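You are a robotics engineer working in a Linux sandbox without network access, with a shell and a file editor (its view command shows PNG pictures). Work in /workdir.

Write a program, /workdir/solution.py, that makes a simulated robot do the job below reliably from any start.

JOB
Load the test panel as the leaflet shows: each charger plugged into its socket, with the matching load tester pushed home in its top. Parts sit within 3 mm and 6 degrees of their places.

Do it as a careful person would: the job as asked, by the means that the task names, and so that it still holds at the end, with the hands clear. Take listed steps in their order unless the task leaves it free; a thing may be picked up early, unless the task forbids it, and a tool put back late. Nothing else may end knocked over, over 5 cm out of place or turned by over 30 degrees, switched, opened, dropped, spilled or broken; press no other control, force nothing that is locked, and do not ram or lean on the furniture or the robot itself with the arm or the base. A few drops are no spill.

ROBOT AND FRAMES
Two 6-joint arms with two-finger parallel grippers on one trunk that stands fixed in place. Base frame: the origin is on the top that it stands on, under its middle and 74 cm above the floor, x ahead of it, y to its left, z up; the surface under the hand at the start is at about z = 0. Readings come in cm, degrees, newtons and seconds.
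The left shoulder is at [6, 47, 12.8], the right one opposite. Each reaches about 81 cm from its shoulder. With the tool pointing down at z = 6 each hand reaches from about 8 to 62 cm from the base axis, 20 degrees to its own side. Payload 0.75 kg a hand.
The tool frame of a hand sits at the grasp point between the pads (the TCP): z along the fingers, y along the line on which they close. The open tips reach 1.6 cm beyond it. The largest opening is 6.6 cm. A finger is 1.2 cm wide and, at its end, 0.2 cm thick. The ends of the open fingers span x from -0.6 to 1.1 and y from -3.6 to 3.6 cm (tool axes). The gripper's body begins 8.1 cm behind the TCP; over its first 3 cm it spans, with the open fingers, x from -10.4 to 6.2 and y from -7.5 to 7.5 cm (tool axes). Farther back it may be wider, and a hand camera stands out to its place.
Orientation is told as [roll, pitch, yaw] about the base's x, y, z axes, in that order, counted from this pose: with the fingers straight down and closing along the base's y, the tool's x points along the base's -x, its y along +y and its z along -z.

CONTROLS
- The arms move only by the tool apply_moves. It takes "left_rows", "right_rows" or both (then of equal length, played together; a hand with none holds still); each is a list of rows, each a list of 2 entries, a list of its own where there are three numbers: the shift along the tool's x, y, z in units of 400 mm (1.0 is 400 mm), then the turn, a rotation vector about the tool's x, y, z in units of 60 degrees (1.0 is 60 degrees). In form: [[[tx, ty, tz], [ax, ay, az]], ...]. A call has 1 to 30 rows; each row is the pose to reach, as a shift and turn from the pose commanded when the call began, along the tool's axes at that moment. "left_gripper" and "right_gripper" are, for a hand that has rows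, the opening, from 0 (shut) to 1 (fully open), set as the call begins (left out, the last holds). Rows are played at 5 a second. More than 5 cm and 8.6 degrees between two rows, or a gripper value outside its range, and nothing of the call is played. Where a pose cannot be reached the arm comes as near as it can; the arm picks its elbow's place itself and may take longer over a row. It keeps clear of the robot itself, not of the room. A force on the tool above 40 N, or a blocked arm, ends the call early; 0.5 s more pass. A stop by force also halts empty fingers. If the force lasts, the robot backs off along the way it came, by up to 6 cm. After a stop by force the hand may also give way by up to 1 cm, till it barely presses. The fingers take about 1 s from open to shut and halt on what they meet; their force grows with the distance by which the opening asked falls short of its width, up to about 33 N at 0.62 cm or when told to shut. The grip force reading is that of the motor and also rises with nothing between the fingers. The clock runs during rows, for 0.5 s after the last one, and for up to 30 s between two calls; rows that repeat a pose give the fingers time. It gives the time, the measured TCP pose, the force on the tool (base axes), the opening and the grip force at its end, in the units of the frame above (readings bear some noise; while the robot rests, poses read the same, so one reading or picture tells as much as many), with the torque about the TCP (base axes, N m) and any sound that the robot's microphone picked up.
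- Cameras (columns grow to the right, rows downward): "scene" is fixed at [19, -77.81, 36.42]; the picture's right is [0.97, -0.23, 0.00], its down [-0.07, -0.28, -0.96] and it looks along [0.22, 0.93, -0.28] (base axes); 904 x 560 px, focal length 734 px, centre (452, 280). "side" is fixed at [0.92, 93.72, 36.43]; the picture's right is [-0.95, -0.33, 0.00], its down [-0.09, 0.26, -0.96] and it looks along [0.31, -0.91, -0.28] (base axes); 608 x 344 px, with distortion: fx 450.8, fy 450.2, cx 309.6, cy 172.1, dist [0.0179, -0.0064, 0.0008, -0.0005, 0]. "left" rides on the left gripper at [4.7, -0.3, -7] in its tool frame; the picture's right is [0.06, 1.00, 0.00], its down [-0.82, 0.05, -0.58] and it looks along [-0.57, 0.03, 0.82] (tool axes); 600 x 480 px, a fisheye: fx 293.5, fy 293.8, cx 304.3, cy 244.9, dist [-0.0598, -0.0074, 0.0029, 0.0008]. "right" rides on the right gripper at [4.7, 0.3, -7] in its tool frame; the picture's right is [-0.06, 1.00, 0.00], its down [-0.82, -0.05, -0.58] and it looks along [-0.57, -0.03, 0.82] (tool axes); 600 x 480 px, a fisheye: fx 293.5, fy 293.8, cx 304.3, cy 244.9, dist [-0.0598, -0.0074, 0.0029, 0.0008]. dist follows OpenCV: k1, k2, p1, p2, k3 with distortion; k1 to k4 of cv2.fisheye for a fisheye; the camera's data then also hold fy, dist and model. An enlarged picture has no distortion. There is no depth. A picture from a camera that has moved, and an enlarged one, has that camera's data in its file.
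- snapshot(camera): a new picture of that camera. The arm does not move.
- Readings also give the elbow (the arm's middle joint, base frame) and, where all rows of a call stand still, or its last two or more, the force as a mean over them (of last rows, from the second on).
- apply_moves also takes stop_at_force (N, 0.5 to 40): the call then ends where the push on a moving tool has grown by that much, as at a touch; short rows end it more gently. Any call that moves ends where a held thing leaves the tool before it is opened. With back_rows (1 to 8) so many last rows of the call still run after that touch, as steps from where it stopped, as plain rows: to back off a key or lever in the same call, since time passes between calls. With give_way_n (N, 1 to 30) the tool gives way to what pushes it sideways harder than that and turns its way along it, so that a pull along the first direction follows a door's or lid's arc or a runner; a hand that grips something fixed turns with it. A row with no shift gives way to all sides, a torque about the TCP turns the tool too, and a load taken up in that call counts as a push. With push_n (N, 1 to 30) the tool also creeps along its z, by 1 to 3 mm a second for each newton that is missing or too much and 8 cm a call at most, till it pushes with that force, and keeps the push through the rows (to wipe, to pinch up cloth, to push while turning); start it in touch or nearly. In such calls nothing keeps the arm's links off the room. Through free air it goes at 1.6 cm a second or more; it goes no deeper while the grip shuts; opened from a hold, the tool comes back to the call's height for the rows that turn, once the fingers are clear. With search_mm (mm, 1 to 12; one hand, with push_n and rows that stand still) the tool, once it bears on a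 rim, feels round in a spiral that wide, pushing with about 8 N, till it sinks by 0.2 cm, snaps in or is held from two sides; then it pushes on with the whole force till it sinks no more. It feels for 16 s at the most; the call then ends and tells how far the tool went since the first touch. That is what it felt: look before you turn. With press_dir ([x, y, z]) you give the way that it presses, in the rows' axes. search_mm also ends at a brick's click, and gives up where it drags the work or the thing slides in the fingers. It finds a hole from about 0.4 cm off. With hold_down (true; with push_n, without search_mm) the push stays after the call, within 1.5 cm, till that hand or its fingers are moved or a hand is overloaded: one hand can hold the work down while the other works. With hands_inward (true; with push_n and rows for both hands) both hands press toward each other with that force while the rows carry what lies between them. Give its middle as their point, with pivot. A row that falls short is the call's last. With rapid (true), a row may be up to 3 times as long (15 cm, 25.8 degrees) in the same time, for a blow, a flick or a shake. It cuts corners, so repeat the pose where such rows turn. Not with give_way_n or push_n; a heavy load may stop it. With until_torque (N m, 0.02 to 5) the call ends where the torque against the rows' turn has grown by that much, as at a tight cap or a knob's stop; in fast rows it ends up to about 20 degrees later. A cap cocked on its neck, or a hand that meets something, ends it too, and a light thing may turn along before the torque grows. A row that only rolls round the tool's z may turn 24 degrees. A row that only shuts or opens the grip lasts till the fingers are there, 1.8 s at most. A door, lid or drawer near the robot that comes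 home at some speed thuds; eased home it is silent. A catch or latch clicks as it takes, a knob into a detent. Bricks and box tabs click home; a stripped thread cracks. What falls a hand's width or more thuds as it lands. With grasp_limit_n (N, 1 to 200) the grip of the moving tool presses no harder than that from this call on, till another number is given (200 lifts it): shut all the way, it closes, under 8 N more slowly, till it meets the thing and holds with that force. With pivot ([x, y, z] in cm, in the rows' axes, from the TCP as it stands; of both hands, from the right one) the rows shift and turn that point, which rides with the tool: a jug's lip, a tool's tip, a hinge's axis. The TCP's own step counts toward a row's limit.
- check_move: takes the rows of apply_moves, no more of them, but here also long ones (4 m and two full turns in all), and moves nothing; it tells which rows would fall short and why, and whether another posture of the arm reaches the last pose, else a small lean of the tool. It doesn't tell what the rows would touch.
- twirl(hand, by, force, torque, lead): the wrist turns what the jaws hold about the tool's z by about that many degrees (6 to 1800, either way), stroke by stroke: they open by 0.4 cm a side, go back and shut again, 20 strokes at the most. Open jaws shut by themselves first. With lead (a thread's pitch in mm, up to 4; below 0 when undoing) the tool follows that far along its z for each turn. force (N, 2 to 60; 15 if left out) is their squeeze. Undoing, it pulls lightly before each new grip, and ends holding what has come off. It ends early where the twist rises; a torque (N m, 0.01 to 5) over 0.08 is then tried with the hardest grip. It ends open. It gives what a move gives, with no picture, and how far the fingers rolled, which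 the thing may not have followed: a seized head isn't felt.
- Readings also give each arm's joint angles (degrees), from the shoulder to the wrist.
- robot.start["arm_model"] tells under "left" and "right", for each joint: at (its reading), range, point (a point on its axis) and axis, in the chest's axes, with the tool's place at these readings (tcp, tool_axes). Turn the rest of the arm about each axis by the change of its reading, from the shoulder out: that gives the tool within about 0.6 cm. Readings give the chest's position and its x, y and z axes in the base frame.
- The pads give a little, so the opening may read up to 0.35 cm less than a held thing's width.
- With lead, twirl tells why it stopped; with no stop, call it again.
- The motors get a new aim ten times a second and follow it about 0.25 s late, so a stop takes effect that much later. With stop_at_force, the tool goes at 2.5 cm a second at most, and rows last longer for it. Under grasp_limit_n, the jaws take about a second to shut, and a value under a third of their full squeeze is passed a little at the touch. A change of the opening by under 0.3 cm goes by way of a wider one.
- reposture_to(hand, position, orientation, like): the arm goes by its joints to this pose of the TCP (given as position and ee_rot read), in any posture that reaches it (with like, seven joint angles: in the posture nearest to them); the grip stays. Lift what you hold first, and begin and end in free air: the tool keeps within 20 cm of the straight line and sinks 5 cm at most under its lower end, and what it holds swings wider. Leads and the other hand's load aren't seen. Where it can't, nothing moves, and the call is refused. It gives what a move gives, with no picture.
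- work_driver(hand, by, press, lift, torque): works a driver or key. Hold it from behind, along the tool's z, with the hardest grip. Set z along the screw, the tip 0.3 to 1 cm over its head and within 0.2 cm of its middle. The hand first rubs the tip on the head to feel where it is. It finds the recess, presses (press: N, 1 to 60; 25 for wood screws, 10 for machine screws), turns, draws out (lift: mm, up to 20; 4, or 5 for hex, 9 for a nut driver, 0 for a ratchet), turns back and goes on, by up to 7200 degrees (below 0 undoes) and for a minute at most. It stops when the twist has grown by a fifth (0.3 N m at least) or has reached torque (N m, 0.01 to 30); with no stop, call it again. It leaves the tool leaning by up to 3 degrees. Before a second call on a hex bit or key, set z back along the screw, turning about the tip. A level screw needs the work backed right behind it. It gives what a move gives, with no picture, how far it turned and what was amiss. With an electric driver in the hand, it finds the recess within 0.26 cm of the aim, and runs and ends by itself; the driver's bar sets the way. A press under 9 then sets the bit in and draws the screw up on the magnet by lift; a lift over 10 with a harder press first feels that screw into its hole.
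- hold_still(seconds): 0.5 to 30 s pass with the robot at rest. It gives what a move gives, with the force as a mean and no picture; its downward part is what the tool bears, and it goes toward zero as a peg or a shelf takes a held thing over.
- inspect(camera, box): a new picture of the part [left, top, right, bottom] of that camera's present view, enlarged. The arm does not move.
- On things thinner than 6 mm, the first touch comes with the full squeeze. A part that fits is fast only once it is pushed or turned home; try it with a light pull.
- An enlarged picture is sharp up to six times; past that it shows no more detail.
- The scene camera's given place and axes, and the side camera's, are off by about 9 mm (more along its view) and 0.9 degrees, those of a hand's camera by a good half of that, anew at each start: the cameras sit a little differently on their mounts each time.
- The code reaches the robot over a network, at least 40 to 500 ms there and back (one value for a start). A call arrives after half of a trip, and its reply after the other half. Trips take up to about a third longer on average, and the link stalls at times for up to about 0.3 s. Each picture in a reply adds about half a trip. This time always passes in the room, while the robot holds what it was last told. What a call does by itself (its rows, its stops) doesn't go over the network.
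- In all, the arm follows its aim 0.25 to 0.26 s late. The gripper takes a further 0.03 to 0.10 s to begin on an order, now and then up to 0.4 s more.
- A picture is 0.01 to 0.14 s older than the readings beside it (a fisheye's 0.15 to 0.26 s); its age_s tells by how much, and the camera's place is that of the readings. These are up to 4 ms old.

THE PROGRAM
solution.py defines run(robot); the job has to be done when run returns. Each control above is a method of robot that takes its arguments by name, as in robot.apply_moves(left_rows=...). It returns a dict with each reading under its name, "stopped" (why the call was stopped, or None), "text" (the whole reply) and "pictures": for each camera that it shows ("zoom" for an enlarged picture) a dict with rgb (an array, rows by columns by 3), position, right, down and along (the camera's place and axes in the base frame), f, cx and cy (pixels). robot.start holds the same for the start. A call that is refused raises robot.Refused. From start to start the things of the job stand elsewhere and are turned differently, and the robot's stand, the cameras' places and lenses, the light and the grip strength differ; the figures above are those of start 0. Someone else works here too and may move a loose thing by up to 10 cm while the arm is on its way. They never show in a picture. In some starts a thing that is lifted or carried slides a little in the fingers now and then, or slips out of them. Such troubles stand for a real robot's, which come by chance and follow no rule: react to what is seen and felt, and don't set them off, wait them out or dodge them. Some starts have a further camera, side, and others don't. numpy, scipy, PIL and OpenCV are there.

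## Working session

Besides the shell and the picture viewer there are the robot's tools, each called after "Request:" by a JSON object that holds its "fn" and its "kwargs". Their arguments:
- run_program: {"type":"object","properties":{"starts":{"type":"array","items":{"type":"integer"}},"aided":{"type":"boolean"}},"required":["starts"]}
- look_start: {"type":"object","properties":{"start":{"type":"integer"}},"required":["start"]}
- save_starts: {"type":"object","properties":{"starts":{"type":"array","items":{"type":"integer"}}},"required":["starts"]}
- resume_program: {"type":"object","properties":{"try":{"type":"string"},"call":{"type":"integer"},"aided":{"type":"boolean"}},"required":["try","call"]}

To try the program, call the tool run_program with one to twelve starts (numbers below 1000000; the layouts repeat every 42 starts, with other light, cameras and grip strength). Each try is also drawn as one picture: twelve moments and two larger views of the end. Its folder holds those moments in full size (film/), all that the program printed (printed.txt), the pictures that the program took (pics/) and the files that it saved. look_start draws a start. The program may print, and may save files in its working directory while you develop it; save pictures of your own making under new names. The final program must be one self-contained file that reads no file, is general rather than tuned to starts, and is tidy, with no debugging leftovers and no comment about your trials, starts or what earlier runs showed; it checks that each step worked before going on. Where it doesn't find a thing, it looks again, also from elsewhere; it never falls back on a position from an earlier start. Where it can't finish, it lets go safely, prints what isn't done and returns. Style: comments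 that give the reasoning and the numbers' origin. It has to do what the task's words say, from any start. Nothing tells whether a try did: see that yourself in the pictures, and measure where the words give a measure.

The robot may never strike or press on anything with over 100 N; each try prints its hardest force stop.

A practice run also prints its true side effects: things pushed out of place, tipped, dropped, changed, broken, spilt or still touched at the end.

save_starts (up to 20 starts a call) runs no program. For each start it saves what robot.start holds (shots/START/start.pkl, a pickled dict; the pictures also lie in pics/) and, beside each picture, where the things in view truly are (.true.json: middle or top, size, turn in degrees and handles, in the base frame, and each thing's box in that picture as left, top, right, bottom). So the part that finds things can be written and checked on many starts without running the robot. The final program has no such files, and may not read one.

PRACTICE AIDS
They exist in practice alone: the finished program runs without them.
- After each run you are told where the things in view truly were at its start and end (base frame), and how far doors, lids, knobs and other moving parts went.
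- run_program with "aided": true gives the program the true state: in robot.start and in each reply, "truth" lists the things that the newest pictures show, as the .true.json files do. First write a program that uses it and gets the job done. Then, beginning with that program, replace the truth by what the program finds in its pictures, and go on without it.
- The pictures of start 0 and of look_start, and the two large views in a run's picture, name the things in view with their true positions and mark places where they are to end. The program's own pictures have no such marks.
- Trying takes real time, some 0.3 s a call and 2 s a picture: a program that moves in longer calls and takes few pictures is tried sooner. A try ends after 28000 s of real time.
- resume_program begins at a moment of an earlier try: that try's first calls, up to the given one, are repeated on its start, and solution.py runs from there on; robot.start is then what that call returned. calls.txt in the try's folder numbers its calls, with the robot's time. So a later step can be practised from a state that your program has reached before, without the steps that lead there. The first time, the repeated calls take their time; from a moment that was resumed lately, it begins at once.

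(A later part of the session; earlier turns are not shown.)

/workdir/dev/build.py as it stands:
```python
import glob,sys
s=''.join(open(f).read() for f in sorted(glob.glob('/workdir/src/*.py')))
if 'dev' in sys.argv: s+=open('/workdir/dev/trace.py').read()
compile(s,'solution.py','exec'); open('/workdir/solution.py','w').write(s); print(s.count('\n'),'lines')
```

Request:
{"fn": "run_program", "kwargs": {"starts": [224], "aided": true}}

```text
start 224: the program ran to its end; ended at 1335 s after 738 calls; force stops 10, the hardest at 45 N; side effects: none; picture: runs/040_start224/film.png
truly, at the start (base frame, cm): white fast charger middle [20.0, 33.6, 1.4], turned -55.0 degrees; yellow load tester middle [40.6, -30.8, 3.8], turned -90.0 degrees; black fast charger middle [19.1, 17.7, 1.4], turned 86.0 degrees; red load tester middle [40.6, -20.2, 3.8], turned -90.0 degrees; green fast charger middle [47.9, 11.9, 1.4], turned -119.0 degrees; blue load tester middle [40.6, -25.5, 3.8], turned -90.0 degrees; green fast charger middle [49.4, 2.5, 1.4], turned 66.0 degrees; blue load tester middle [33.4, -25.5, 3.8], turned -90.0 degrees; white fast charger middle [46.3, 21.0, 1.4], turned 6.0 degrees; yellow load tester middle [33.4, -30.8, 3.8], turned -90.0 degrees; black fast charger middle [55.9, 27.9, 1.4], turned -41.0 degrees; red load tester middle [33.4, -20.2, 3.8], turned -90.0 degrees; leaflet middle [66.2, 0.4, 13.3], turned -87.0 degrees
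truly, at the end (base frame, cm): white fast charger middle [20.0, 33.6, 1.4], turned -55.0 degrees; yellow load tester middle [40.6, -30.8, 3.8], turned -90.0 degrees; black fast charger middle [19.1, 17.7, 1.4], turned 86.0 degrees; red load tester middle [40.6, -20.2, 3.8], turned -90.0 degrees; green fast charger middle [47.9, 11.9, 1.4], turned -119.0 degrees; blue load tester middle [40.6, -25.5, 3.8], turned -90.0 degrees; green fast charger middle [37.5, -7.1, 6.6], turned 90.0 degrees; blue load tester middle [37.4, -6.9, 12.4], turned 90.0 degrees; white fast charger middle [46.8, 21.4, 1.4], turned 6.0 degrees; yellow load tester middle [33.4, -30.8, 3.8], turned -90.0 degrees; black fast charger middle [37.5, 1.0, 6.7], turned 90.0 degrees; red load tester middle [37.4, 1.2, 12.6], turned 90.0 degrees
```

```bash
cd /workdir; python3 dev/build.py; ls runs | tail -2; grep -h "EXP\|heard\|Setback" runs/$(ls runs | tail -1)/log.txt | sed -E "s/'(name|centre)': //g; s/ fast charger| load tester//g" | cut -c1-260 | head -50
```

```text
2279 lines
039_start204
040_start224
[104 t=242] EXP snapped believed [ 0.08 -0.09 -0.18] F [-2.0, -1.9, 3.3] [{'green', [37.5, -7.0, 6.6], 'yaw': 90.0, 'tilt': 0, 'foot_top_z': [3.1, 10.0]}]
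[108 t=245] EXP dy 0 believed [ 0.07 -0.09 -0.17] F [0.9, -1.4, -7.0] [{'green', [37.5, -7.0, 6.6], 'yaw': 90.0, 'tilt': 0, 'foot_top_z': [3.1, 10.0]}]
[112 t=249] EXP dy -0.3 believed [ 0.   -0.12 -0.18] F [9.3, 10.4, -2.4] [{'green', [37.5, -7.0, 6.6], 'yaw': 90.0, 'tilt': 1, 'foot_top_z': [3.1, 10.1]}]
[116 t=252] EXP dy -0.6 believed [-0.07 -0.21 -0.09] F [17.3, 29.4, -7.5] [{'green', [37.4, -7.1, 6.6], 'yaw': 90.0, 'tilt': 2, 'foot_top_z': [3.1, 10.2]}]
[120 t=256] EXP dy 0 believed [-0.07 -0.21 -0.03] F [2.6, 6.0, 1.1] [{'green', [37.5, -7.1, 6.6], 'yaw': 90.0, 'tilt': 2, 'foot_top_z': [3.1, 10.2]}]
[124 t=259] EXP dy 0.3 believed [ 0.09 -0.11 -0.08] F [-10.2, -14.5, 11.0] [{'green', [37.6, -7.0, 6.6], 'yaw': 90.0, 'tilt': 2, 'foot_top_z': [3.1, 10.1]}]
[126 t=262] Setback: the right arm was stopped: stopped in row 1 (right hand): the force on the tool passed its limit at 43 N (the readings are from after the stop); the commanded pose is now the measured one
[128 t=266]   heard pop
[158 t=320] EXP snapped believed [ 0.02 -0.1  -0.21] F [-1.5, -1.0, 1.8] [{'green', [37.5, -7.0, 6.6], 'yaw': 90.0, 'tilt': 1, 'foot_top_z': [3.1, 10.1]}]
[160 t=321] EXP dy 0 believed [ 0.02 -0.1  -0.2 ] F [0.9, 0.0, -9.0] [{'green', [37.5, -7.0, 6.6], 'yaw': 90.0, 'tilt': 1, 'foot_top_z': [3.1, 10.1]}]
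[164 t=325] EXP dy -0.3 believed [-0.01 -0.13 -0.21] F [7.9, 11.5, -3.3] [{'green', [37.5, -7.0, 6.6], 'yaw': 90.0, 'tilt': 1, 'foot_top_z': [3.1, 10.1]}]
[168 t=328] EXP dy -0.6 believed [-0.09 -0.22 -0.15] F [14.0, 25.9, -7.3] [{'green', [37.5, -7.1, 6.6], 'yaw': 90.0, 'tilt': 1, 'foot_top_z': [3.1, 10.1]}]
[172 t=332] EXP dy 0 believed [-0.11 -0.24 -0.05] F [-3.1, 5.6, 12.2] [{'green', [37.5, -7.1, 6.6], 'yaw': 90.0, 'tilt': 2, 'foot_top_z': [3.1, 10.1]}]
[176 t=336] EXP dy 0.3 believed [ 0.09 -0.12 -0.11] F [-18.1, -21.9, 13.4] [{'green', [37.6, -7.0, 6.6], 'yaw': 90.0, 'tilt': 2, 'foot_top_z': [3.1, 10.1]}]
[177 t=337] Setback: the right arm was stopped: stopped in row 1 (right hand): the force on the tool passed its limit at 44 N (the readings are from after the stop); the commanded pose is now the measured one
[179 t=342]   heard pop
[214 t=408] EXP snapped believed [ 0.19 -0.01 -0.08] F [-1.3, -3.1, 2.4] [{'green', [37.5, -7.0, 6.6], 'yaw': 90.0, 'tilt': 0, 'foot_top_z': [3.1, 10.0]}]
[218 t=412] EXP dy 0 believed [ 0.16 -0.02 -0.08] F [7.7, 7.9, -2.5] [{'green', [37.5, -7.0, 6.6], 'yaw': 90.0, 'tilt': 0, 'foot_top_z': [3.1, 10.0]}]
[222 t=415] EXP dy -0.3 believed [ 0.05 -0.13 -0.02] F [17.3, 20.6, -11.7] [{'green', [37.4, -7.1, 6.6], 'yaw': 90.0, 'tilt': 2, 'foot_top_z': [3.1, 10.1]}]
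[224 t=418] Setback: the right arm was stopped: stopped in row 1 (right hand): the force on the tool passed its limit at 40 N (the readings are from after the stop); the commanded pose is now the measured one
[261 t=493] EXP snapped believed [ 0.07 -0.08 -0.19] F [-2.5, -1.6, 1.5] [{'green', [37.5, -7.0, 6.6], 'yaw': 90.0, 'tilt': 1, 'foot_top_z': [3.1, 10.0]}]
[265 t=496] EXP dy 0 believed [ 0.07 -0.08 -0.17] F [3.5, 0.9, -10.4] [{'green', [37.5, -7.0, 6.6], 'yaw': 90.0, 'tilt': 1, 'foot_top_z': [3.1, 10.0]}]
[269 t=500] EXP dy -0.3 believed [-0.   -0.16 -0.15] F [9.3, 13.3, -4.4] [{'green', [37.5, -7.0, 6.6], 'yaw': 90.0, 'tilt': 1, 'foot_top_z': [3.1, 10.1]}]
[273 t=503] EXP dy -0.6 believed [-0.05 -0.2  -0.13] F [17.8, 29.0, -7.8] [{'green', [37.5, -7.1, 6.6], 'yaw': 90.0, 'tilt': 1, 'foot_top_z': [3.1, 10.1]}]
[277 t=507] EXP dy 0 believed [-0.08 -0.19 -0.06] F [1.4, 6.6, -1.3] [{'green', [37.5, -7.1, 6.6], 'yaw': 90.0, 'tilt': 2, 'foot_top_z': [3.1, 10.1]}]
[281 t=510] EXP dy 0.3 believed [ 0.07 -0.09 -0.09] F [-11.0, -16.8, 11.0] [{'green', [37.6, -7.0, 6.6], 'yaw': 90.0, 'tilt': 1, 'foot_top_z': [3.1, 10.1]}]
[283 t=513] Setback: the right arm was stopped: stopped in row 1 (right hand): the force on the tool passed its limit at 45 N (the readings are from after the stop); the commanded pose is now the measured one
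[285 t=517]   heard pop
[315 t=570] EXP snapped believed [ 0.21  0.01 -0.09] F [-2.0, -1.0, 2.7] [{'green', [37.5, -7.0, 6.6], 'yaw': 90.0, 'tilt': 0, 'foot_top_z': [3.1, 10.0]}]
[319 t=574] EXP dy 0 believed [ 0.18 -0.01 -0.09] F [10.2, 8.0, -3.2] [{'green', [37.5, -7.0, 6.6], 'yaw': 90.0, 'tilt': 0, 'foot_top_z': [3.1, 10.0]}]
[323 t=577] EXP dy -0.3 believed [ 0.07 -0.13 -0.01] F [22.1, 24.6, -8.2] [{'green', [37.4, -7.1, 6.6], 'yaw': 90.0, 'tilt': 2, 'foot_top_z': [3.1, 10.2]}]
[324 t=579] Setback: the right arm was stopped: stopped in row 1 (right hand): the force on the tool passed its limit at 40 N (the readings are from after the stop); the commanded pose is now the measured one
[332 t=598] Setback: the right arm was stopped: stopped in row 3 (right hand): the force on the tool passed its limit at 40 N (the readings are from after the stop); the commanded pose is now the measured one
[340 t=617] Setback: the right arm was stopped: stopped in row 4 (right hand): the held thing left the tool; the commanded pose is now the measured one
[382 t=706] Setback: the green charger is not home yet
[434 t=816] EXP snapped believed [-0.04 -0.12 -0.29] F [0.0, 1.3, 2.4] [{'black', [37.5, 1.0, 6.6], 'yaw': 90.0, 'tilt': 0, 'foot_top_z': [3.1, 10.0]}]
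[438 t=819] EXP dy 0 believed [-0.05 -0.1  -0.29] F [4.2, -9.8, -1.2] [{'black', [37.5, 1.0, 6.6], 'yaw': 90.0, 'tilt': 0, 'foot_top_z': [3.1, 10.0]}]
[442 t=823] EXP dy -0.3 believed [-0.02 -0.15 -0.28] F [-5.9, 9.5, 0.0] [{'black', [37.5, 0.9, 6.6], 'yaw': 90.0, 'tilt': 1, 'foot_top_z': [3.1, 10.1]}]
[445 t=826] Setback: the left arm was stopped: stopped in row 1 (left hand): the force on the tool passed its limit at 41 N (the readings are from after the stop); the commanded pose is now the measured one
[447 t=830]   heard pop
[483 t=906] EXP snapped believed [-0.12 -0.1  -0.31] F [1.1, -2.3, 1.8] [{'black', [37.5, 1.0, 6.6], 'yaw': 90.0, 'tilt': 0, 'foot_top_z': [3.1, 10.0]}]
[487 t=909] EXP dy 0 believed [-0.11 -0.08 -0.3 ] F [0.6, -3.3, -0.2] [{'black', [37.5, 1.0, 6.6], 'yaw': 90.0, 'tilt': 0, 'foot_top_z': [3.1, 10.0]}]
[491 t=912] EXP dy -0.3 believed [-0.12 -0.12 -0.31] F [-8.1, 8.7, 6.3] [{'black', [37.5, 1.0, 6.6], 'yaw': 90.0, 'tilt': 0, 'foot_top_z': [3.1, 10.0]}]
[493 t=915] Setback: the left arm was stopped: stopped in row 1 (left hand): the force on the tool passed its limit at 40 N (the readings are from after the stop); the commanded pose is now the measured one
[495 t=920]   heard pop
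[526 t=978] EXP snapped believed [ 0.28 -0.02 -0.1 ] F [-0.1, 0.5, 0.4] [{'black', [37.6, 1.0, 6.6], 'yaw': 90.0, 'tilt': 1, 'foot_top_z': [3.1, 10.1]}]
[530 t=982] EXP dy 0 believed [ 0.15  0.03 -0.06] F [11.0, -11.9, -6.4] [{'black', [37.5, 1.0, 6.6], 'yaw': 90.0, 'tilt': 1, 'foot_top_z': [3.1, 10.1]}]
[534 t=986] EXP dy -0.3 believed [ 0.1  -0.05 -0.06] F [2.7, 3.6, 10.3] [{'black', [37.4, 1.0, 6.6], 'yaw': 90.0, 'tilt': 1, 'foot_top_z': [3.1, 10.1]}]
[538 t=990] EXP dy -0.6 believed [ 0.22 -0.11 -0.06] F [-8.4, 33.4, 5.0] [{'black', [37.5, 0.9, 6.6], 'yaw': 90.0, 'tilt': 1, 'foot_top_z': [3.1, 10.1]}]
[542 t=994] EXP dy 0 believed [ 0.16 -0.09  0.  ] F [6.0, 16.5, -6.4] [{'black', [37.5, 1.0, 6.6], 'yaw': 90.0, 'tilt': 1, 'foot_top_z': [3.1, 10.1]}]
```

```bash
cd /workdir && cmp solution.py bak/08/clean_solution.py && wc -l solution.py && ls runs | tail -8 && grep -n "open(" solution.py | head
```

```text
2279 solution.py
037_start276
038_start224
038_start256
039_start135
039_start177
039_start189
039_start204
040_start224
```

Request:
{"fn": "run_program", "kwargs": {"starts": [278,280,281,284]}}

```text
start 278: the program ran to its end; ended at 882 s after 476 calls; force stops 0; side effects: none; picture: runs/041_start278/film.png
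truly, at the start (base frame, cm): white fast charger middle [51.4, 35.9, 1.4], turned -73.0 degrees; yellow load tester middle [30.6, -25.8, 3.8], turned -90.0 degrees; black fast charger middle [39.3, 20.7, 1.4], turned 65.0 degrees; red load tester middle [30.6, -15.2, 3.8], turned -90.0 degrees; green fast charger middle [5.5, 27.1, 1.4], turned 14.0 degrees; blue load tester middle [30.6, -20.5, 3.8], turned -90.0 degrees; green fast charger middle [38.1, 27.1, 1.4], turned 80.0 degrees; blue load tester middle [23.4, -20.5, 3.8], turned -90.0 degrees; white fast charger middle [40.9, 35.1, 1.4], turned -99.0 degrees; yellow load tester middle [23.4, -25.8, 3.8], turned -90.0 degrees; black fast charger middle [14.9, 29.9, 1.4], turned -159.0 degrees; red load tester middle [23.4, -15.2, 3.8], turned -90.0 degrees; leaflet middle [56.0, 2.2, 13.3], turned -87.0 degrees
truly, at the end (base frame, cm): white fast charger middle [27.5, 14.0, 6.6], turned 90.0 degrees; yellow load tester middle [18.5, 6.1, 12.2], turned -90.0 degrees; black fast charger middle [18.5, -2.0, 6.6], turned 90.0 degrees; red load tester middle [18.5, -1.9, 12.2], turned -90.0 degrees; green fast charger middle [27.5, -2.0, 6.6], turned 90.0 degrees; blue load tester middle [18.5, 14.1, 12.2], turned -90.0 degrees; green fast charger middle [18.5, 14.0, 6.6], turned 90.0 degrees; blue load tester middle [27.5, -1.9, 12.2], turned 90.0 degrees; white fast charger middle [18.5, 6.0, 6.6], turned 90.0 degrees; yellow load tester middle [27.5, 14.2, 12.2], turned 90.0 degrees; black fast charger middle [27.5, 6.0, 6.6], turned 90.0 degrees; red load tester middle [27.5, 6.1, 12.2], turned 90.0 degrees
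The panel is loaded.

start 280: the program ran to its end; ended at 825 s after 425 calls; force stops 0; side effects: none; picture: runs/041_start280/film.png
truly, at the start (base frame, cm): white fast charger middle [39.3, 30.9, 1.4], turned 9.0 degrees; yellow load tester middle [30.6, -35.8, 3.8], turned -90.0 degrees; black fast charger middle [38.6, 11.1, 1.4], turned -179.0 degrees; red load tester middle [30.6, -25.2, 3.8], turned -90.0 degrees; green fast charger middle [9.0, 21.8, 1.4], turned 108.0 degrees; blue load tester middle [30.6, -30.5, 3.8], turned -90.0 degrees; green fast charger middle [41.8, -0.1, 1.4], turned -88.0 degrees; blue load tester middle [23.4, -30.5, 3.8], turned -90.0 degrees; white fast charger middle [32.3, 39.7, 1.4], turned -179.0 degrees; yellow load tester middle [23.4, -35.8, 3.8], turned -90.0 degrees; black fast charger middle [38.7, 21.5, 1.4], turned -168.0 degrees; red load tester middle [23.4, -25.2, 3.8], turned -90.0 degrees; leaflet middle [57.5, 0.5, 13.3], turned -90.0 degrees
truly, at the end (base frame, cm): white fast charger middle [27.5, 4.0, 6.6], turned 90.0 degrees; yellow load tester middle [27.4, 3.9, 12.2], turned 91.0 degrees; black fast charger middle [27.5, -4.0, 6.6], turned 90.0 degrees; red load tester middle [27.5, -4.0, 12.2], turned -90.0 degrees; green fast charger middle [18.5, 4.0, 6.6], turned -90.0 degrees; blue load tester middle [27.6, -12.0, 12.2], turned 90.0 degrees; green fast charger middle [27.5, -12.0, 6.6], turned 90.0 degrees; blue load tester middle [18.5, 3.9, 12.2], turned -89.0 degrees; white fast charger middle [18.5, -4.0, 6.6], turned 90.0 degrees; yellow load tester middle [18.5, -3.9, 12.2], turned 90.0 degrees; black fast charger middle [18.5, -12.0, 6.6], turned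 90.0 degrees; red load tester middle [18.5, -12.0, 12.2], turned 91.0 degrees
The panel is loaded.

start 281: the program ran to its end; ended at 860 s after 464 calls; force stops 0; side effects: none; picture: runs/041_start281/film.png
truly, at the start (base frame, cm): white fast charger middle [34.9, 44.4, 1.4], turned -171.0 degrees; yellow load tester middle [40.6, -30.8, 3.8], turned -90.0 degrees; black fast charger middle [12.9, 27.8, 1.4], turned 90.0 degrees; red load tester middle [40.6, -20.2, 3.8], turned -90.0 degrees; green fast charger middle [49.7, 15.5, 1.4], turned -146.0 degrees; blue load tester middle [40.6, -25.5, 3.8], turned -90.0 degrees; green fast charger middle [47.7, 0.8, 1.4], turned 44.0 degrees; blue load tester middle [33.4, -25.5, 3.8], turned -90.0 degrees; white fast charger middle [46.8, 47.1, 1.4], turned 158.0 degrees; yellow load tester middle [33.4, -30.8, 3.8], turned -90.0 degrees; black fast charger middle [16.6, 18.8, 1.4], turned 45.0 degrees; red load tester middle [33.4, -20.2, 3.8], turned -90.0 degrees; leaflet middle [66.1, 6.4, 13.3], turned -86.0 degrees
truly, at the end (base frame, cm): white fast charger middle [28.5, 1.0, 6.6], turned 90.0 degrees; yellow load tester middle [37.5, 9.1, 12.2], turned -90.0 degrees; black fast charger middle [37.5, 1.0, 6.6], turned 90.0 degrees; red load tester middle [37.5, 1.0, 12.2], turned -90.0 degrees; green fast charger middle [37.5, -7.0, 6.6], turned 90.0 degrees; blue load tester middle [37.5, -6.9, 12.2], turned 90.0 degrees; green fast charger middle [28.5, 9.0, 6.6], turned 90.0 degrees; blue load tester middle [28.5, 9.1, 12.2], turned -90.0 degrees; white fast charger middle [37.5, 9.0, 6.6], turned 90.0 degrees; yellow load tester middle [28.5, 1.0, 12.3],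 turned -90.0 degrees; black fast charger middle [28.5, -7.0, 6.6], turned 90.0 degrees; red load tester middle [28.5, -7.0, 12.2], turned 90.0 degrees
Setback: the green charger has slid too far in the fingers
The panel is loaded.

start 284: the program ran to its end; ended at 926 s after 439 calls; force stops 0; side effects: none; picture: runs/041_start284/film.png
truly, at the start (base frame, cm): white fast charger middle [49.6, 22.8, 1.4], turned -16.0 degrees; yellow load tester middle [40.6, -35.8, 3.8], turned -90.0 degrees; black fast charger middle [48.6, -8.7, 1.4], turned 19.0 degrees; red load tester middle [40.6, -25.2, 3.8], turned -90.0 degrees; green fast charger middle [31.1, 40.7, 1.4], turned -143.0 degrees; blue load tester middle [40.6, -30.5, 3.8], turned -90.0 degrees; green fast charger middle [47.3, 15.1, 1.4], turned -85.0 degrees; blue load tester middle [33.4, -30.5, 3.8], turned -90.0 degrees; white fast charger middle [50.5, 7.8, 1.4], turned 59.0 degrees; yellow load tester middle [33.4, -35.8, 3.8], turned -90.0 degrees; black fast charger middle [50.4, 39.8, 1.4], turned -128.0 degrees; red load tester middle [33.4, -25.2, 3.8], turned -90.0 degrees; leaflet middle [66.3, -2.2, 13.3], turned -91.0 degrees
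truly, at the end (base frame, cm): white fast charger middle [37.5, 4.0, 6.6], turned 90.0 degrees; yellow load tester middle [28.5, -3.9, 12.2], turned 89.0 degrees; black fast charger middle [28.5, -12.0, 6.6], turned 90.0 degrees; red load tester middle [37.5, -4.0, 12.2], turned 90.0 degrees; green fast charger middle [37.5, -12.0, 6.6], turned 90.0 degrees; blue load tester middle [37.5, -11.9, 12.2], turned -90.0 degrees; green fast charger middle [28.5, 4.0, 6.6], turned 90.0 degrees; blue load tester middle [28.5, 4.0, 12.2], turned -90.0 degrees; white fast charger middle [28.5, -4.0, 6.6], turned 90.0 degrees; yellow load tester middle [37.5, 4.2, 12.2], turned 90.0 degrees; black fast charger middle [37.5, -4.0, 6.6], turned 90.0 degrees; red load tester middle [28.5, -11.9, 12.2], turned 89.0 degrees
The panel is loaded.
```

View /workdir/runs/041_start281/film.png

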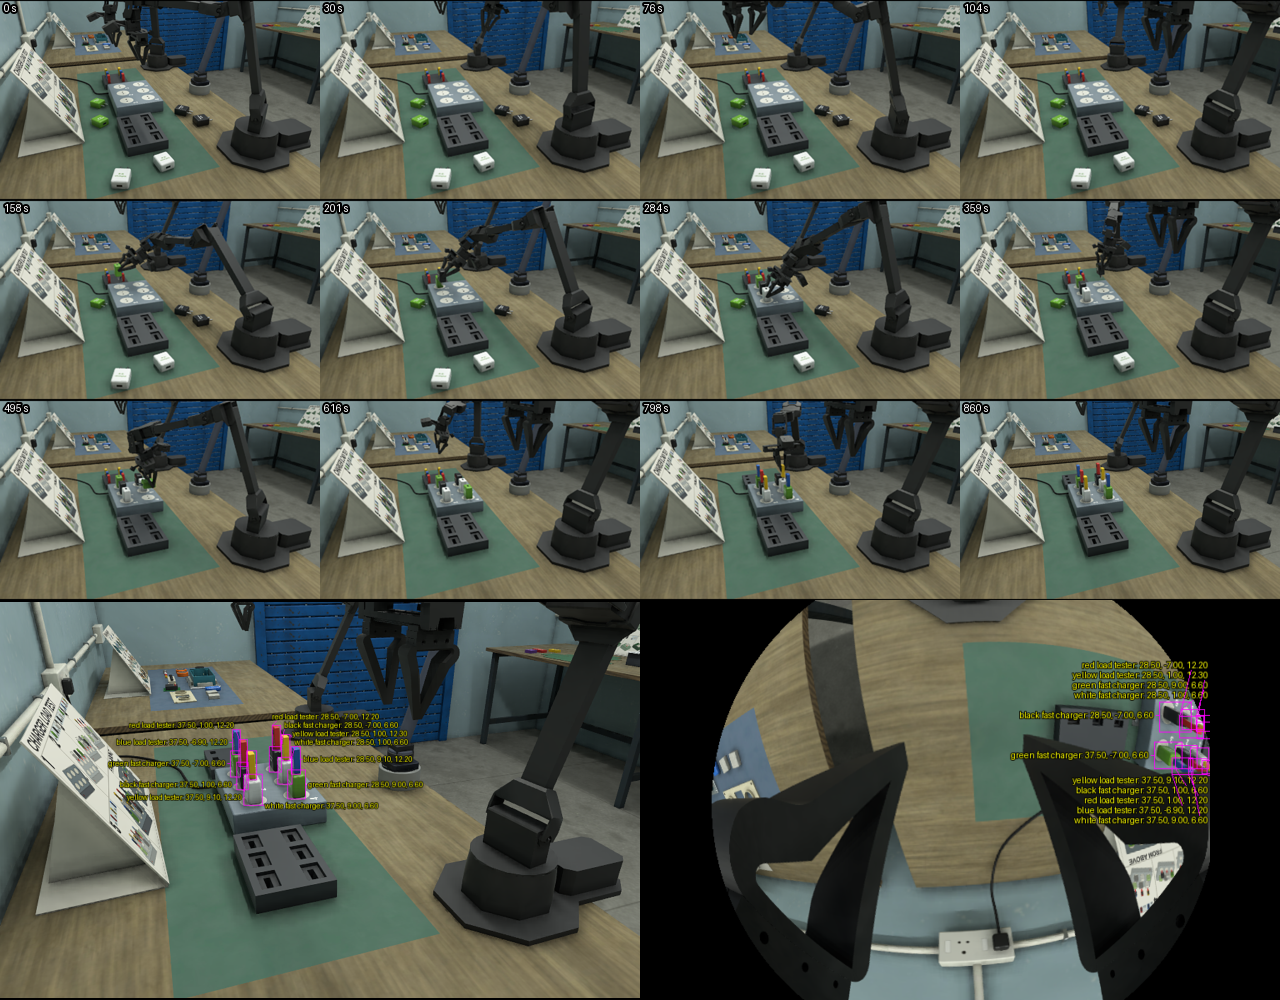

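```bash
cd /workdir; for d in runs/041_*; do echo $d; cat $d/printed.txt; done; ls runs/041_start278
```

```text
runs/041_start278
The panel is loaded.
runs/041_start280
The panel is loaded.
runs/041_start281
Setback: the green charger has slid too far in the fingers
The panel is loaded.
runs/041_start284
The panel is loaded.
calls.txt
film
film.png
pics
printed.txt
solution.py
```

Request:
{"fn": "run_program", "kwargs": {"starts": [286,289,291,303]}}

```text
start 286: the program ran to its end; ended at 1035 s after 537 calls; force stops 0; side effects: none; picture: runs/042_start286/film.png
truly, at the start (base frame, cm): white fast charger middle [32.2, 42.1, 1.4], turned 87.0 degrees; yellow load tester middle [35.6, -35.8, 3.8], turned -90.0 degrees; black fast charger middle [51.8, 23.9, 1.4], turned -167.0 degrees; red load tester middle [35.6, -25.2, 3.8], turned -90.0 degrees; green fast charger middle [13.1, 13.0, 1.4], turned 155.0 degrees; blue load tester middle [35.6, -30.5, 3.8], turned -90.0 degrees; green fast charger middle [16.0, 33.4, 1.4], turned -64.0 degrees; blue load tester middle [28.4, -30.5, 3.8], turned -90.0 degrees; white fast charger middle [42.2, 5.7, 1.4], turned 118.0 degrees; yellow load tester middle [28.4, -35.8, 3.8], turned -90.0 degrees; black fast charger middle [42.8, 16.2, 1.4], turned 2.0 degrees; red load tester middle [28.4, -25.2, 3.8], turned -90.0 degrees; leaflet middle [59.9, -8.1, 13.3], turned -96.0 degrees
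truly, at the end (base frame, cm): white fast charger middle [32.5, 4.0, 6.6], turned 90.0 degrees; yellow load tester middle [32.5, 4.0, 12.2], turned 89.0 degrees; black fast charger middle [32.5, -4.0, 6.6], turned 90.0 degrees; red load tester middle [32.5, -4.0, 12.2], turned -91.0 degrees; green fast charger middle [23.5, 4.0, 6.6], turned 90.0 degrees; blue load tester middle [32.5, -11.9, 12.2], turned 90.0 degrees; green fast charger middle [32.5, -12.0, 6.6], turned 90.0 degrees; blue load tester middle [23.5, 4.1, 12.2], turned -90.0 degrees; white fast charger middle [23.5, -4.0, 6.6], turned 90.0 degrees; yellow load tester middle [23.5, -3.9, 12.2], turned 90.0 degrees; black fast charger middle [23.5, -12.0, 6.6], turned 90.0 degrees; red load tester middle [23.5, -12.0, 12.2], turned 89.0 degrees
Setback: the left arm was stopped: row 2 (row 2: the arm would meet the robot's body; short by 0.4 cm and 0.0 degrees)
Setback: the left arm was stopped: stopped in row 1 (left hand): the held thing left the tool; the commanded pose is now the measured one
Setback: the left arm was stopped: stopped in row 7 (left hand): the held thing left the tool; the commanded pose is now the measured one
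The panel is loaded.

start 289: the program ran to its end; ended at 912 s after 485 calls; force stops 0; side effects: none; picture: runs/042_start289/film.png
truly, at the start (base frame, cm): white fast charger middle [25.4, 14.9, 1.4], turned 122.0 degrees; yellow load tester middle [40.6, -40.8, 3.8], turned -90.0 degrees; black fast charger middle [15.1, 3.7, 1.4], turned -115.0 degrees; red load tester middle [40.6, -30.2, 3.8], turned -90.0 degrees; green fast charger middle [50.7, 16.7, 1.4], turned 125.0 degrees; blue load tester middle [40.6, -35.5, 3.8], turned -90.0 degrees; green fast charger middle [36.1, 35.3, 1.4], turned 146.0 degrees; blue load tester middle [33.4, -35.5, 3.8], turned -90.0 degrees; white fast charger middle [26.7, 21.1, 1.4], turned -131.0 degrees; yellow load tester middle [33.4, -40.8, 3.8], turned -90.0 degrees; black fast charger middle [46.9, -11.2, 1.4], turned 74.0 degrees; red load tester middle [33.4, -30.2, 3.8], turned -90.0 degrees; leaflet middle [65.8, -13.0, 13.3], turned -85.0 degrees
truly, at the end (base frame, cm): white fast charger middle [28.5, -9.0, 6.6], turned 90.0 degrees; yellow load tester middle [37.5, -0.9, 12.2], turned 90.0 degrees; black fast charger middle [37.5, -9.0, 6.6], turned 90.0 degrees; red load tester middle [28.5, -16.9, 12.2], turned 90.0 degrees; green fast charger middle [37.5, -17.0, 6.6], turned 90.0 degrees; blue load tester middle [28.5, -1.0, 12.2], turned 90.0 degrees; green fast charger middle [28.5, -1.0, 6.6], turned 90.0 degrees; blue load tester middle [37.5, -16.9, 12.2], turned 90.0 degrees; white fast charger middle [37.5, -1.0, 6.6], turned 90.0 degrees; yellow load tester middle [28.5, -9.0, 12.2], turned 90.0 degrees; black fast charger middle [28.5, -17.0, 6.6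], turned 90.0 degrees; red load tester middle [37.5, -8.9, 12.2], turned 90.0 degrees
The panel is loaded.

start 291: the program ran to its end; ended at 823 s after 433 calls; force stops 0; side effects: none; picture: runs/042_start291/film.png
truly, at the start (base frame, cm): white fast charger middle [46.0, 36.3, 1.4], turned 69.0 degrees; yellow load tester middle [40.6, -40.8, 3.8], turned -90.0 degrees; black fast charger middle [48.4, 4.0, 1.4], turned 75.0 degrees; red load tester middle [40.6, -30.2, 3.8], turned -90.0 degrees; green fast charger middle [49.0, -10.7, 1.4], turned -6.0 degrees; blue load tester middle [40.6, -35.5, 3.8], turned -90.0 degrees; green fast charger middle [50.0, 18.2, 1.4], turned -157.0 degrees; blue load tester middle [33.4, -35.5, 3.8], turned -90.0 degrees; white fast charger middle [20.7, 11.9, 1.4], turned 4.0 degrees; yellow load tester middle [33.4, -40.8, 3.8], turned -90.0 degrees; black fast charger middle [25.9, 32.7, 1.4], turned 124.0 degrees; red load tester middle [33.4, -30.2, 3.8], turned -90.0 degrees; leaflet middle [65.5, -2.1, 13.3], turned -88.0 degrees
truly, at the end (base frame, cm): white fast charger middle [28.5, -9.0, 6.6], turned 90.0 degrees; yellow load tester middle [37.5, -0.9, 12.2], turned 90.0 degrees; black fast charger middle [28.5, -17.0, 6.6], turned 90.0 degrees; red load tester middle [28.5, -16.9, 12.2], turned 90.0 degrees; green fast charger middle [37.5, -17.0, 6.6], turned 90.0 degrees; blue load tester middle [37.5, -16.9, 12.2], turned 90.0 degrees; green fast charger middle [28.5, -1.0, 6.6], turned 90.0 degrees; blue load tester middle [28.5, -0.9, 12.2], turned 90.0 degrees; white fast charger middle [37.5, -1.0, 6.6], turned 90.0 degrees; yellow load tester middle [28.5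, -8.9, 12.2], turned 90.0 degrees; black fast charger middle [37.5, -9.0, 6.6], turned 90.0 degrees; red load tester middle [37.5, -9.0, 12.2], turned 90.0 degrees
Setback: the white charger is no longer where it was
Setback: the white charger is not where it was
The panel is loaded.

start 303: the program ran to its end; ended at 1151 s after 519 calls; force stops 1, the hardest at 41 N; side effects: none; picture: runs/042_start303/film.png
truly, at the start (base frame, cm): white fast charger middle [9.8, 12.8, 1.4], turned -96.0 degrees; yellow load tester middle [25.6, -35.8, 3.8], turned -90.0 degrees; black fast charger middle [35.2, 17.0, 1.4], turned -10.0 degrees; red load tester middle [25.6, -25.2, 3.8], turned -90.0 degrees; green fast charger middle [33.6, 25.9, 1.4], turned -89.0 degrees; blue load tester middle [25.6, -30.5, 3.8], turned -90.0 degrees; green fast charger middle [34.1, -1.0, 1.4], turned -68.0 degrees; blue load tester middle [18.4, -30.5, 3.8], turned -90.0 degrees; white fast charger middle [30.5, 39.7, 1.4], turned 175.0 degrees; yellow load tester middle [18.4, -35.8, 3.8], turned -90.0 degrees; black fast charger middle [12.9, 33.5, 2.2], turned -80.0 degrees; red load tester middle [18.4, -25.2, 3.8], turned -90.0 degrees; leaflet middle [50.5, -6.9, 13.3], turned -92.0 degrees
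truly, at the end (base frame, cm): white fast charger middle [13.5, -4.0, 6.6], turned -90.0 degrees; yellow load tester middle [22.5, 4.0, 12.2], turned 90.0 degrees; black fast charger middle [22.5, -4.0, 6.6], turned 90.0 degrees; red load tester middle [22.5, -4.0, 12.2], turned -90.0 degrees; green fast charger middle [13.5, 4.0, 6.6], turned -90.0 degrees; blue load tester middle [22.5, -12.0, 12.2], turned 90.0 degrees; green fast charger middle [22.5, -12.0, 6.6], turned 90.0 degrees; blue load tester middle [13.5, 4.1, 12.2], turned 90.0 degrees; white fast charger middle [22.5, 4.0, 6.6], turned -90.0 degrees; yellow load tester middle [13.5, -3.8, 12.2], turned 89.0 degrees; black fast charger middle [13.5, -12.0, 6.6], turned -90.0 degrees; red load tester middle [13.5, -11.9, 12.2], turned -90.0 degrees
Setback: the left arm finds no clear way
Setback: the left arm finds no clear way
Setback: the left arm finds no clear way
Setback: the left arm finds no clear way
Setback: the black charger is not home yet
The panel is loaded.
```

View /workdir/runs/042_start303/film.png

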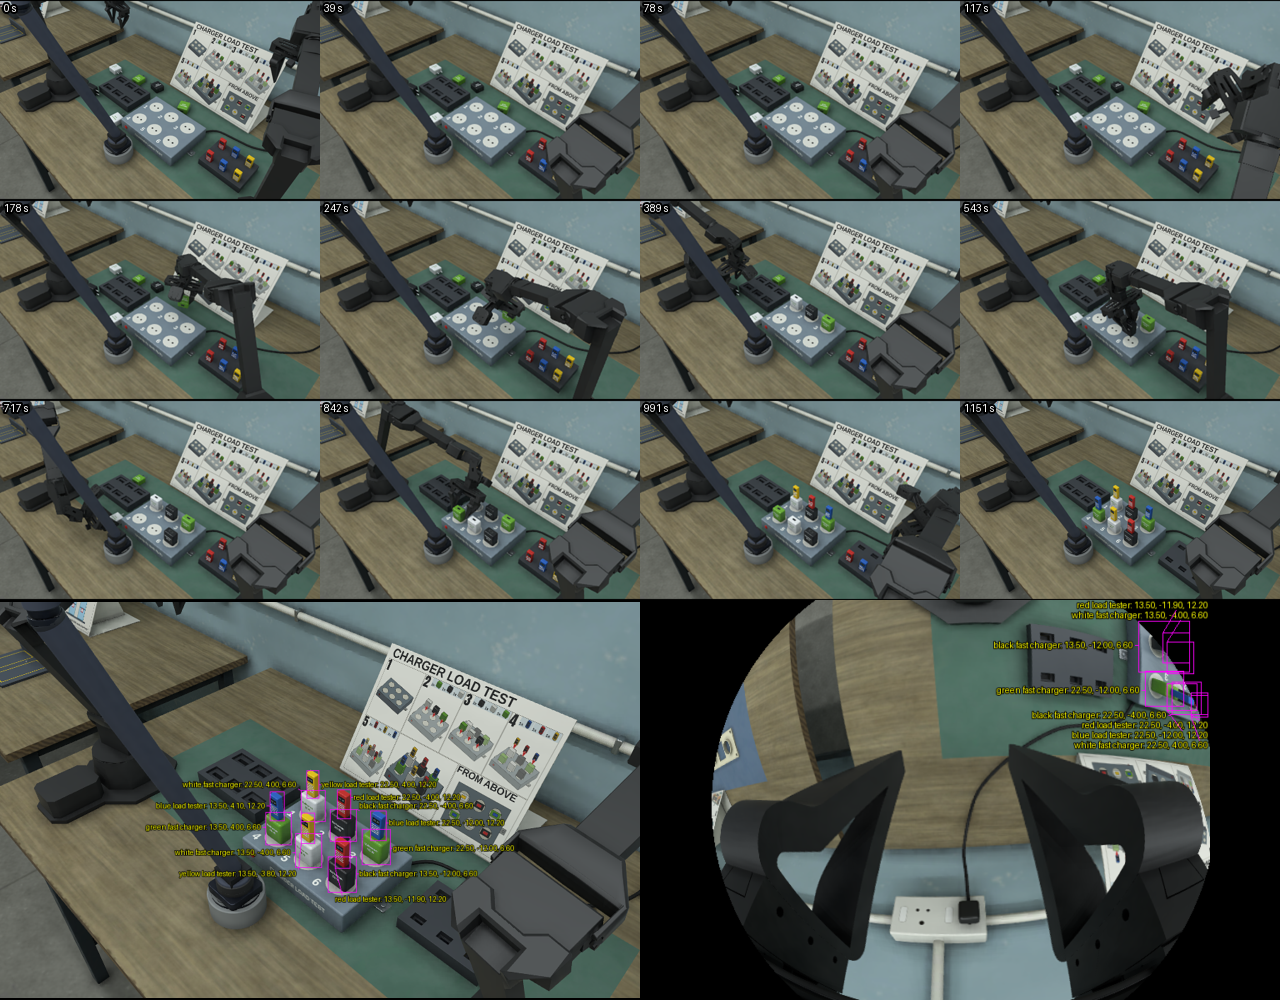

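View /workdir/runs/042_start286/film.png

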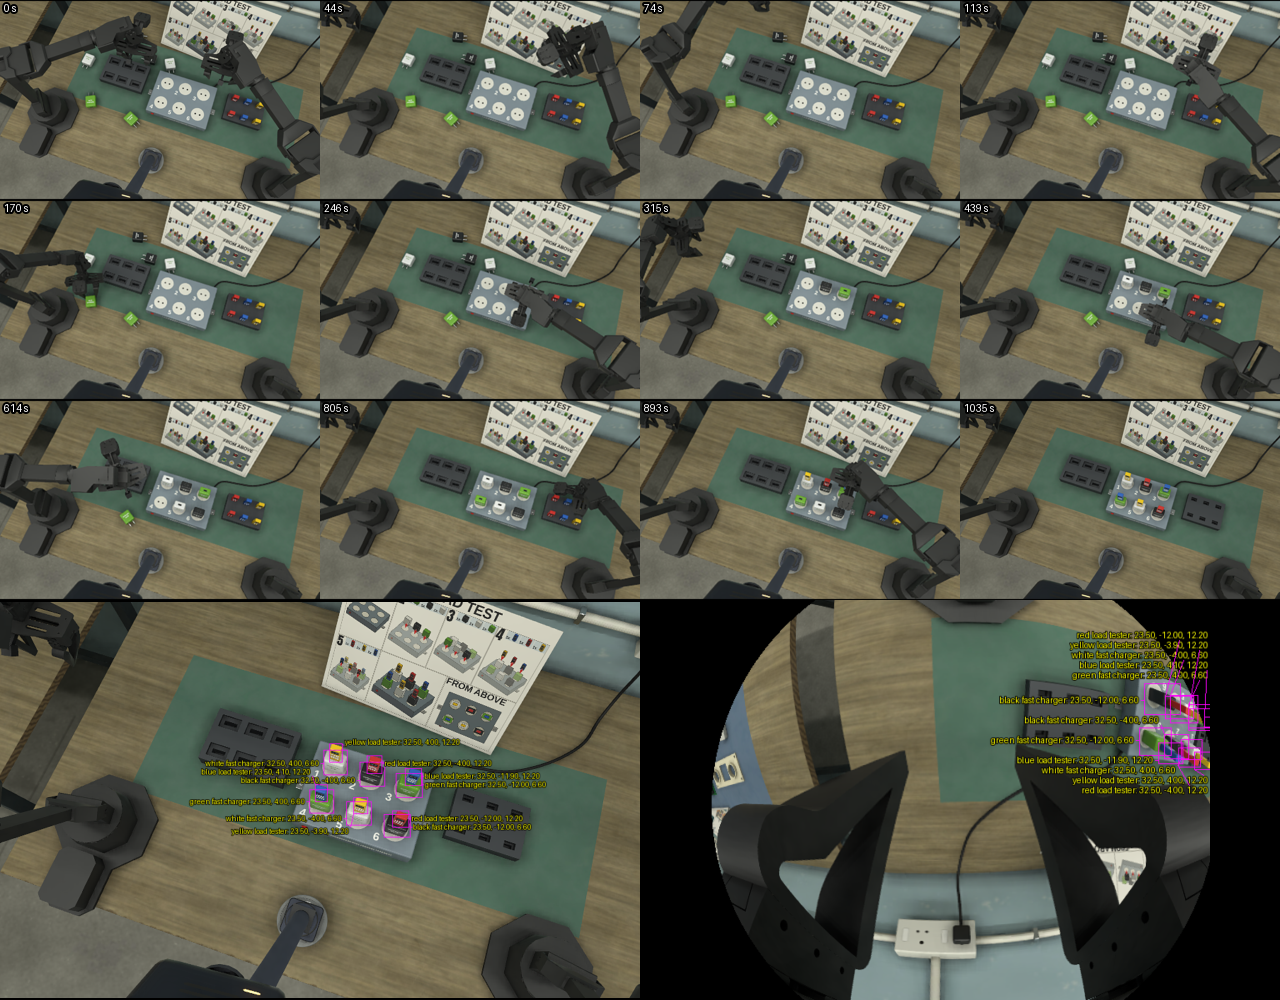

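```bash
cd /workdir; head -5 runs/042_start303/calls.txt | cut -c1-400; grep -n -i "stop\|force" runs/042_start303/calls.txt | grep -v "stop_at_force" | cut -c1-300 | head -20; echo; grep -n -i "left the tool\|robot's body" runs/042_start286/calls.txt | cut -c1-400
```

```text
1 2.1 s apply_moves
2 3.2 s apply_moves
3 5.0 s apply_moves
4 8.3 s apply_moves
5 8.7 s snapshot
```

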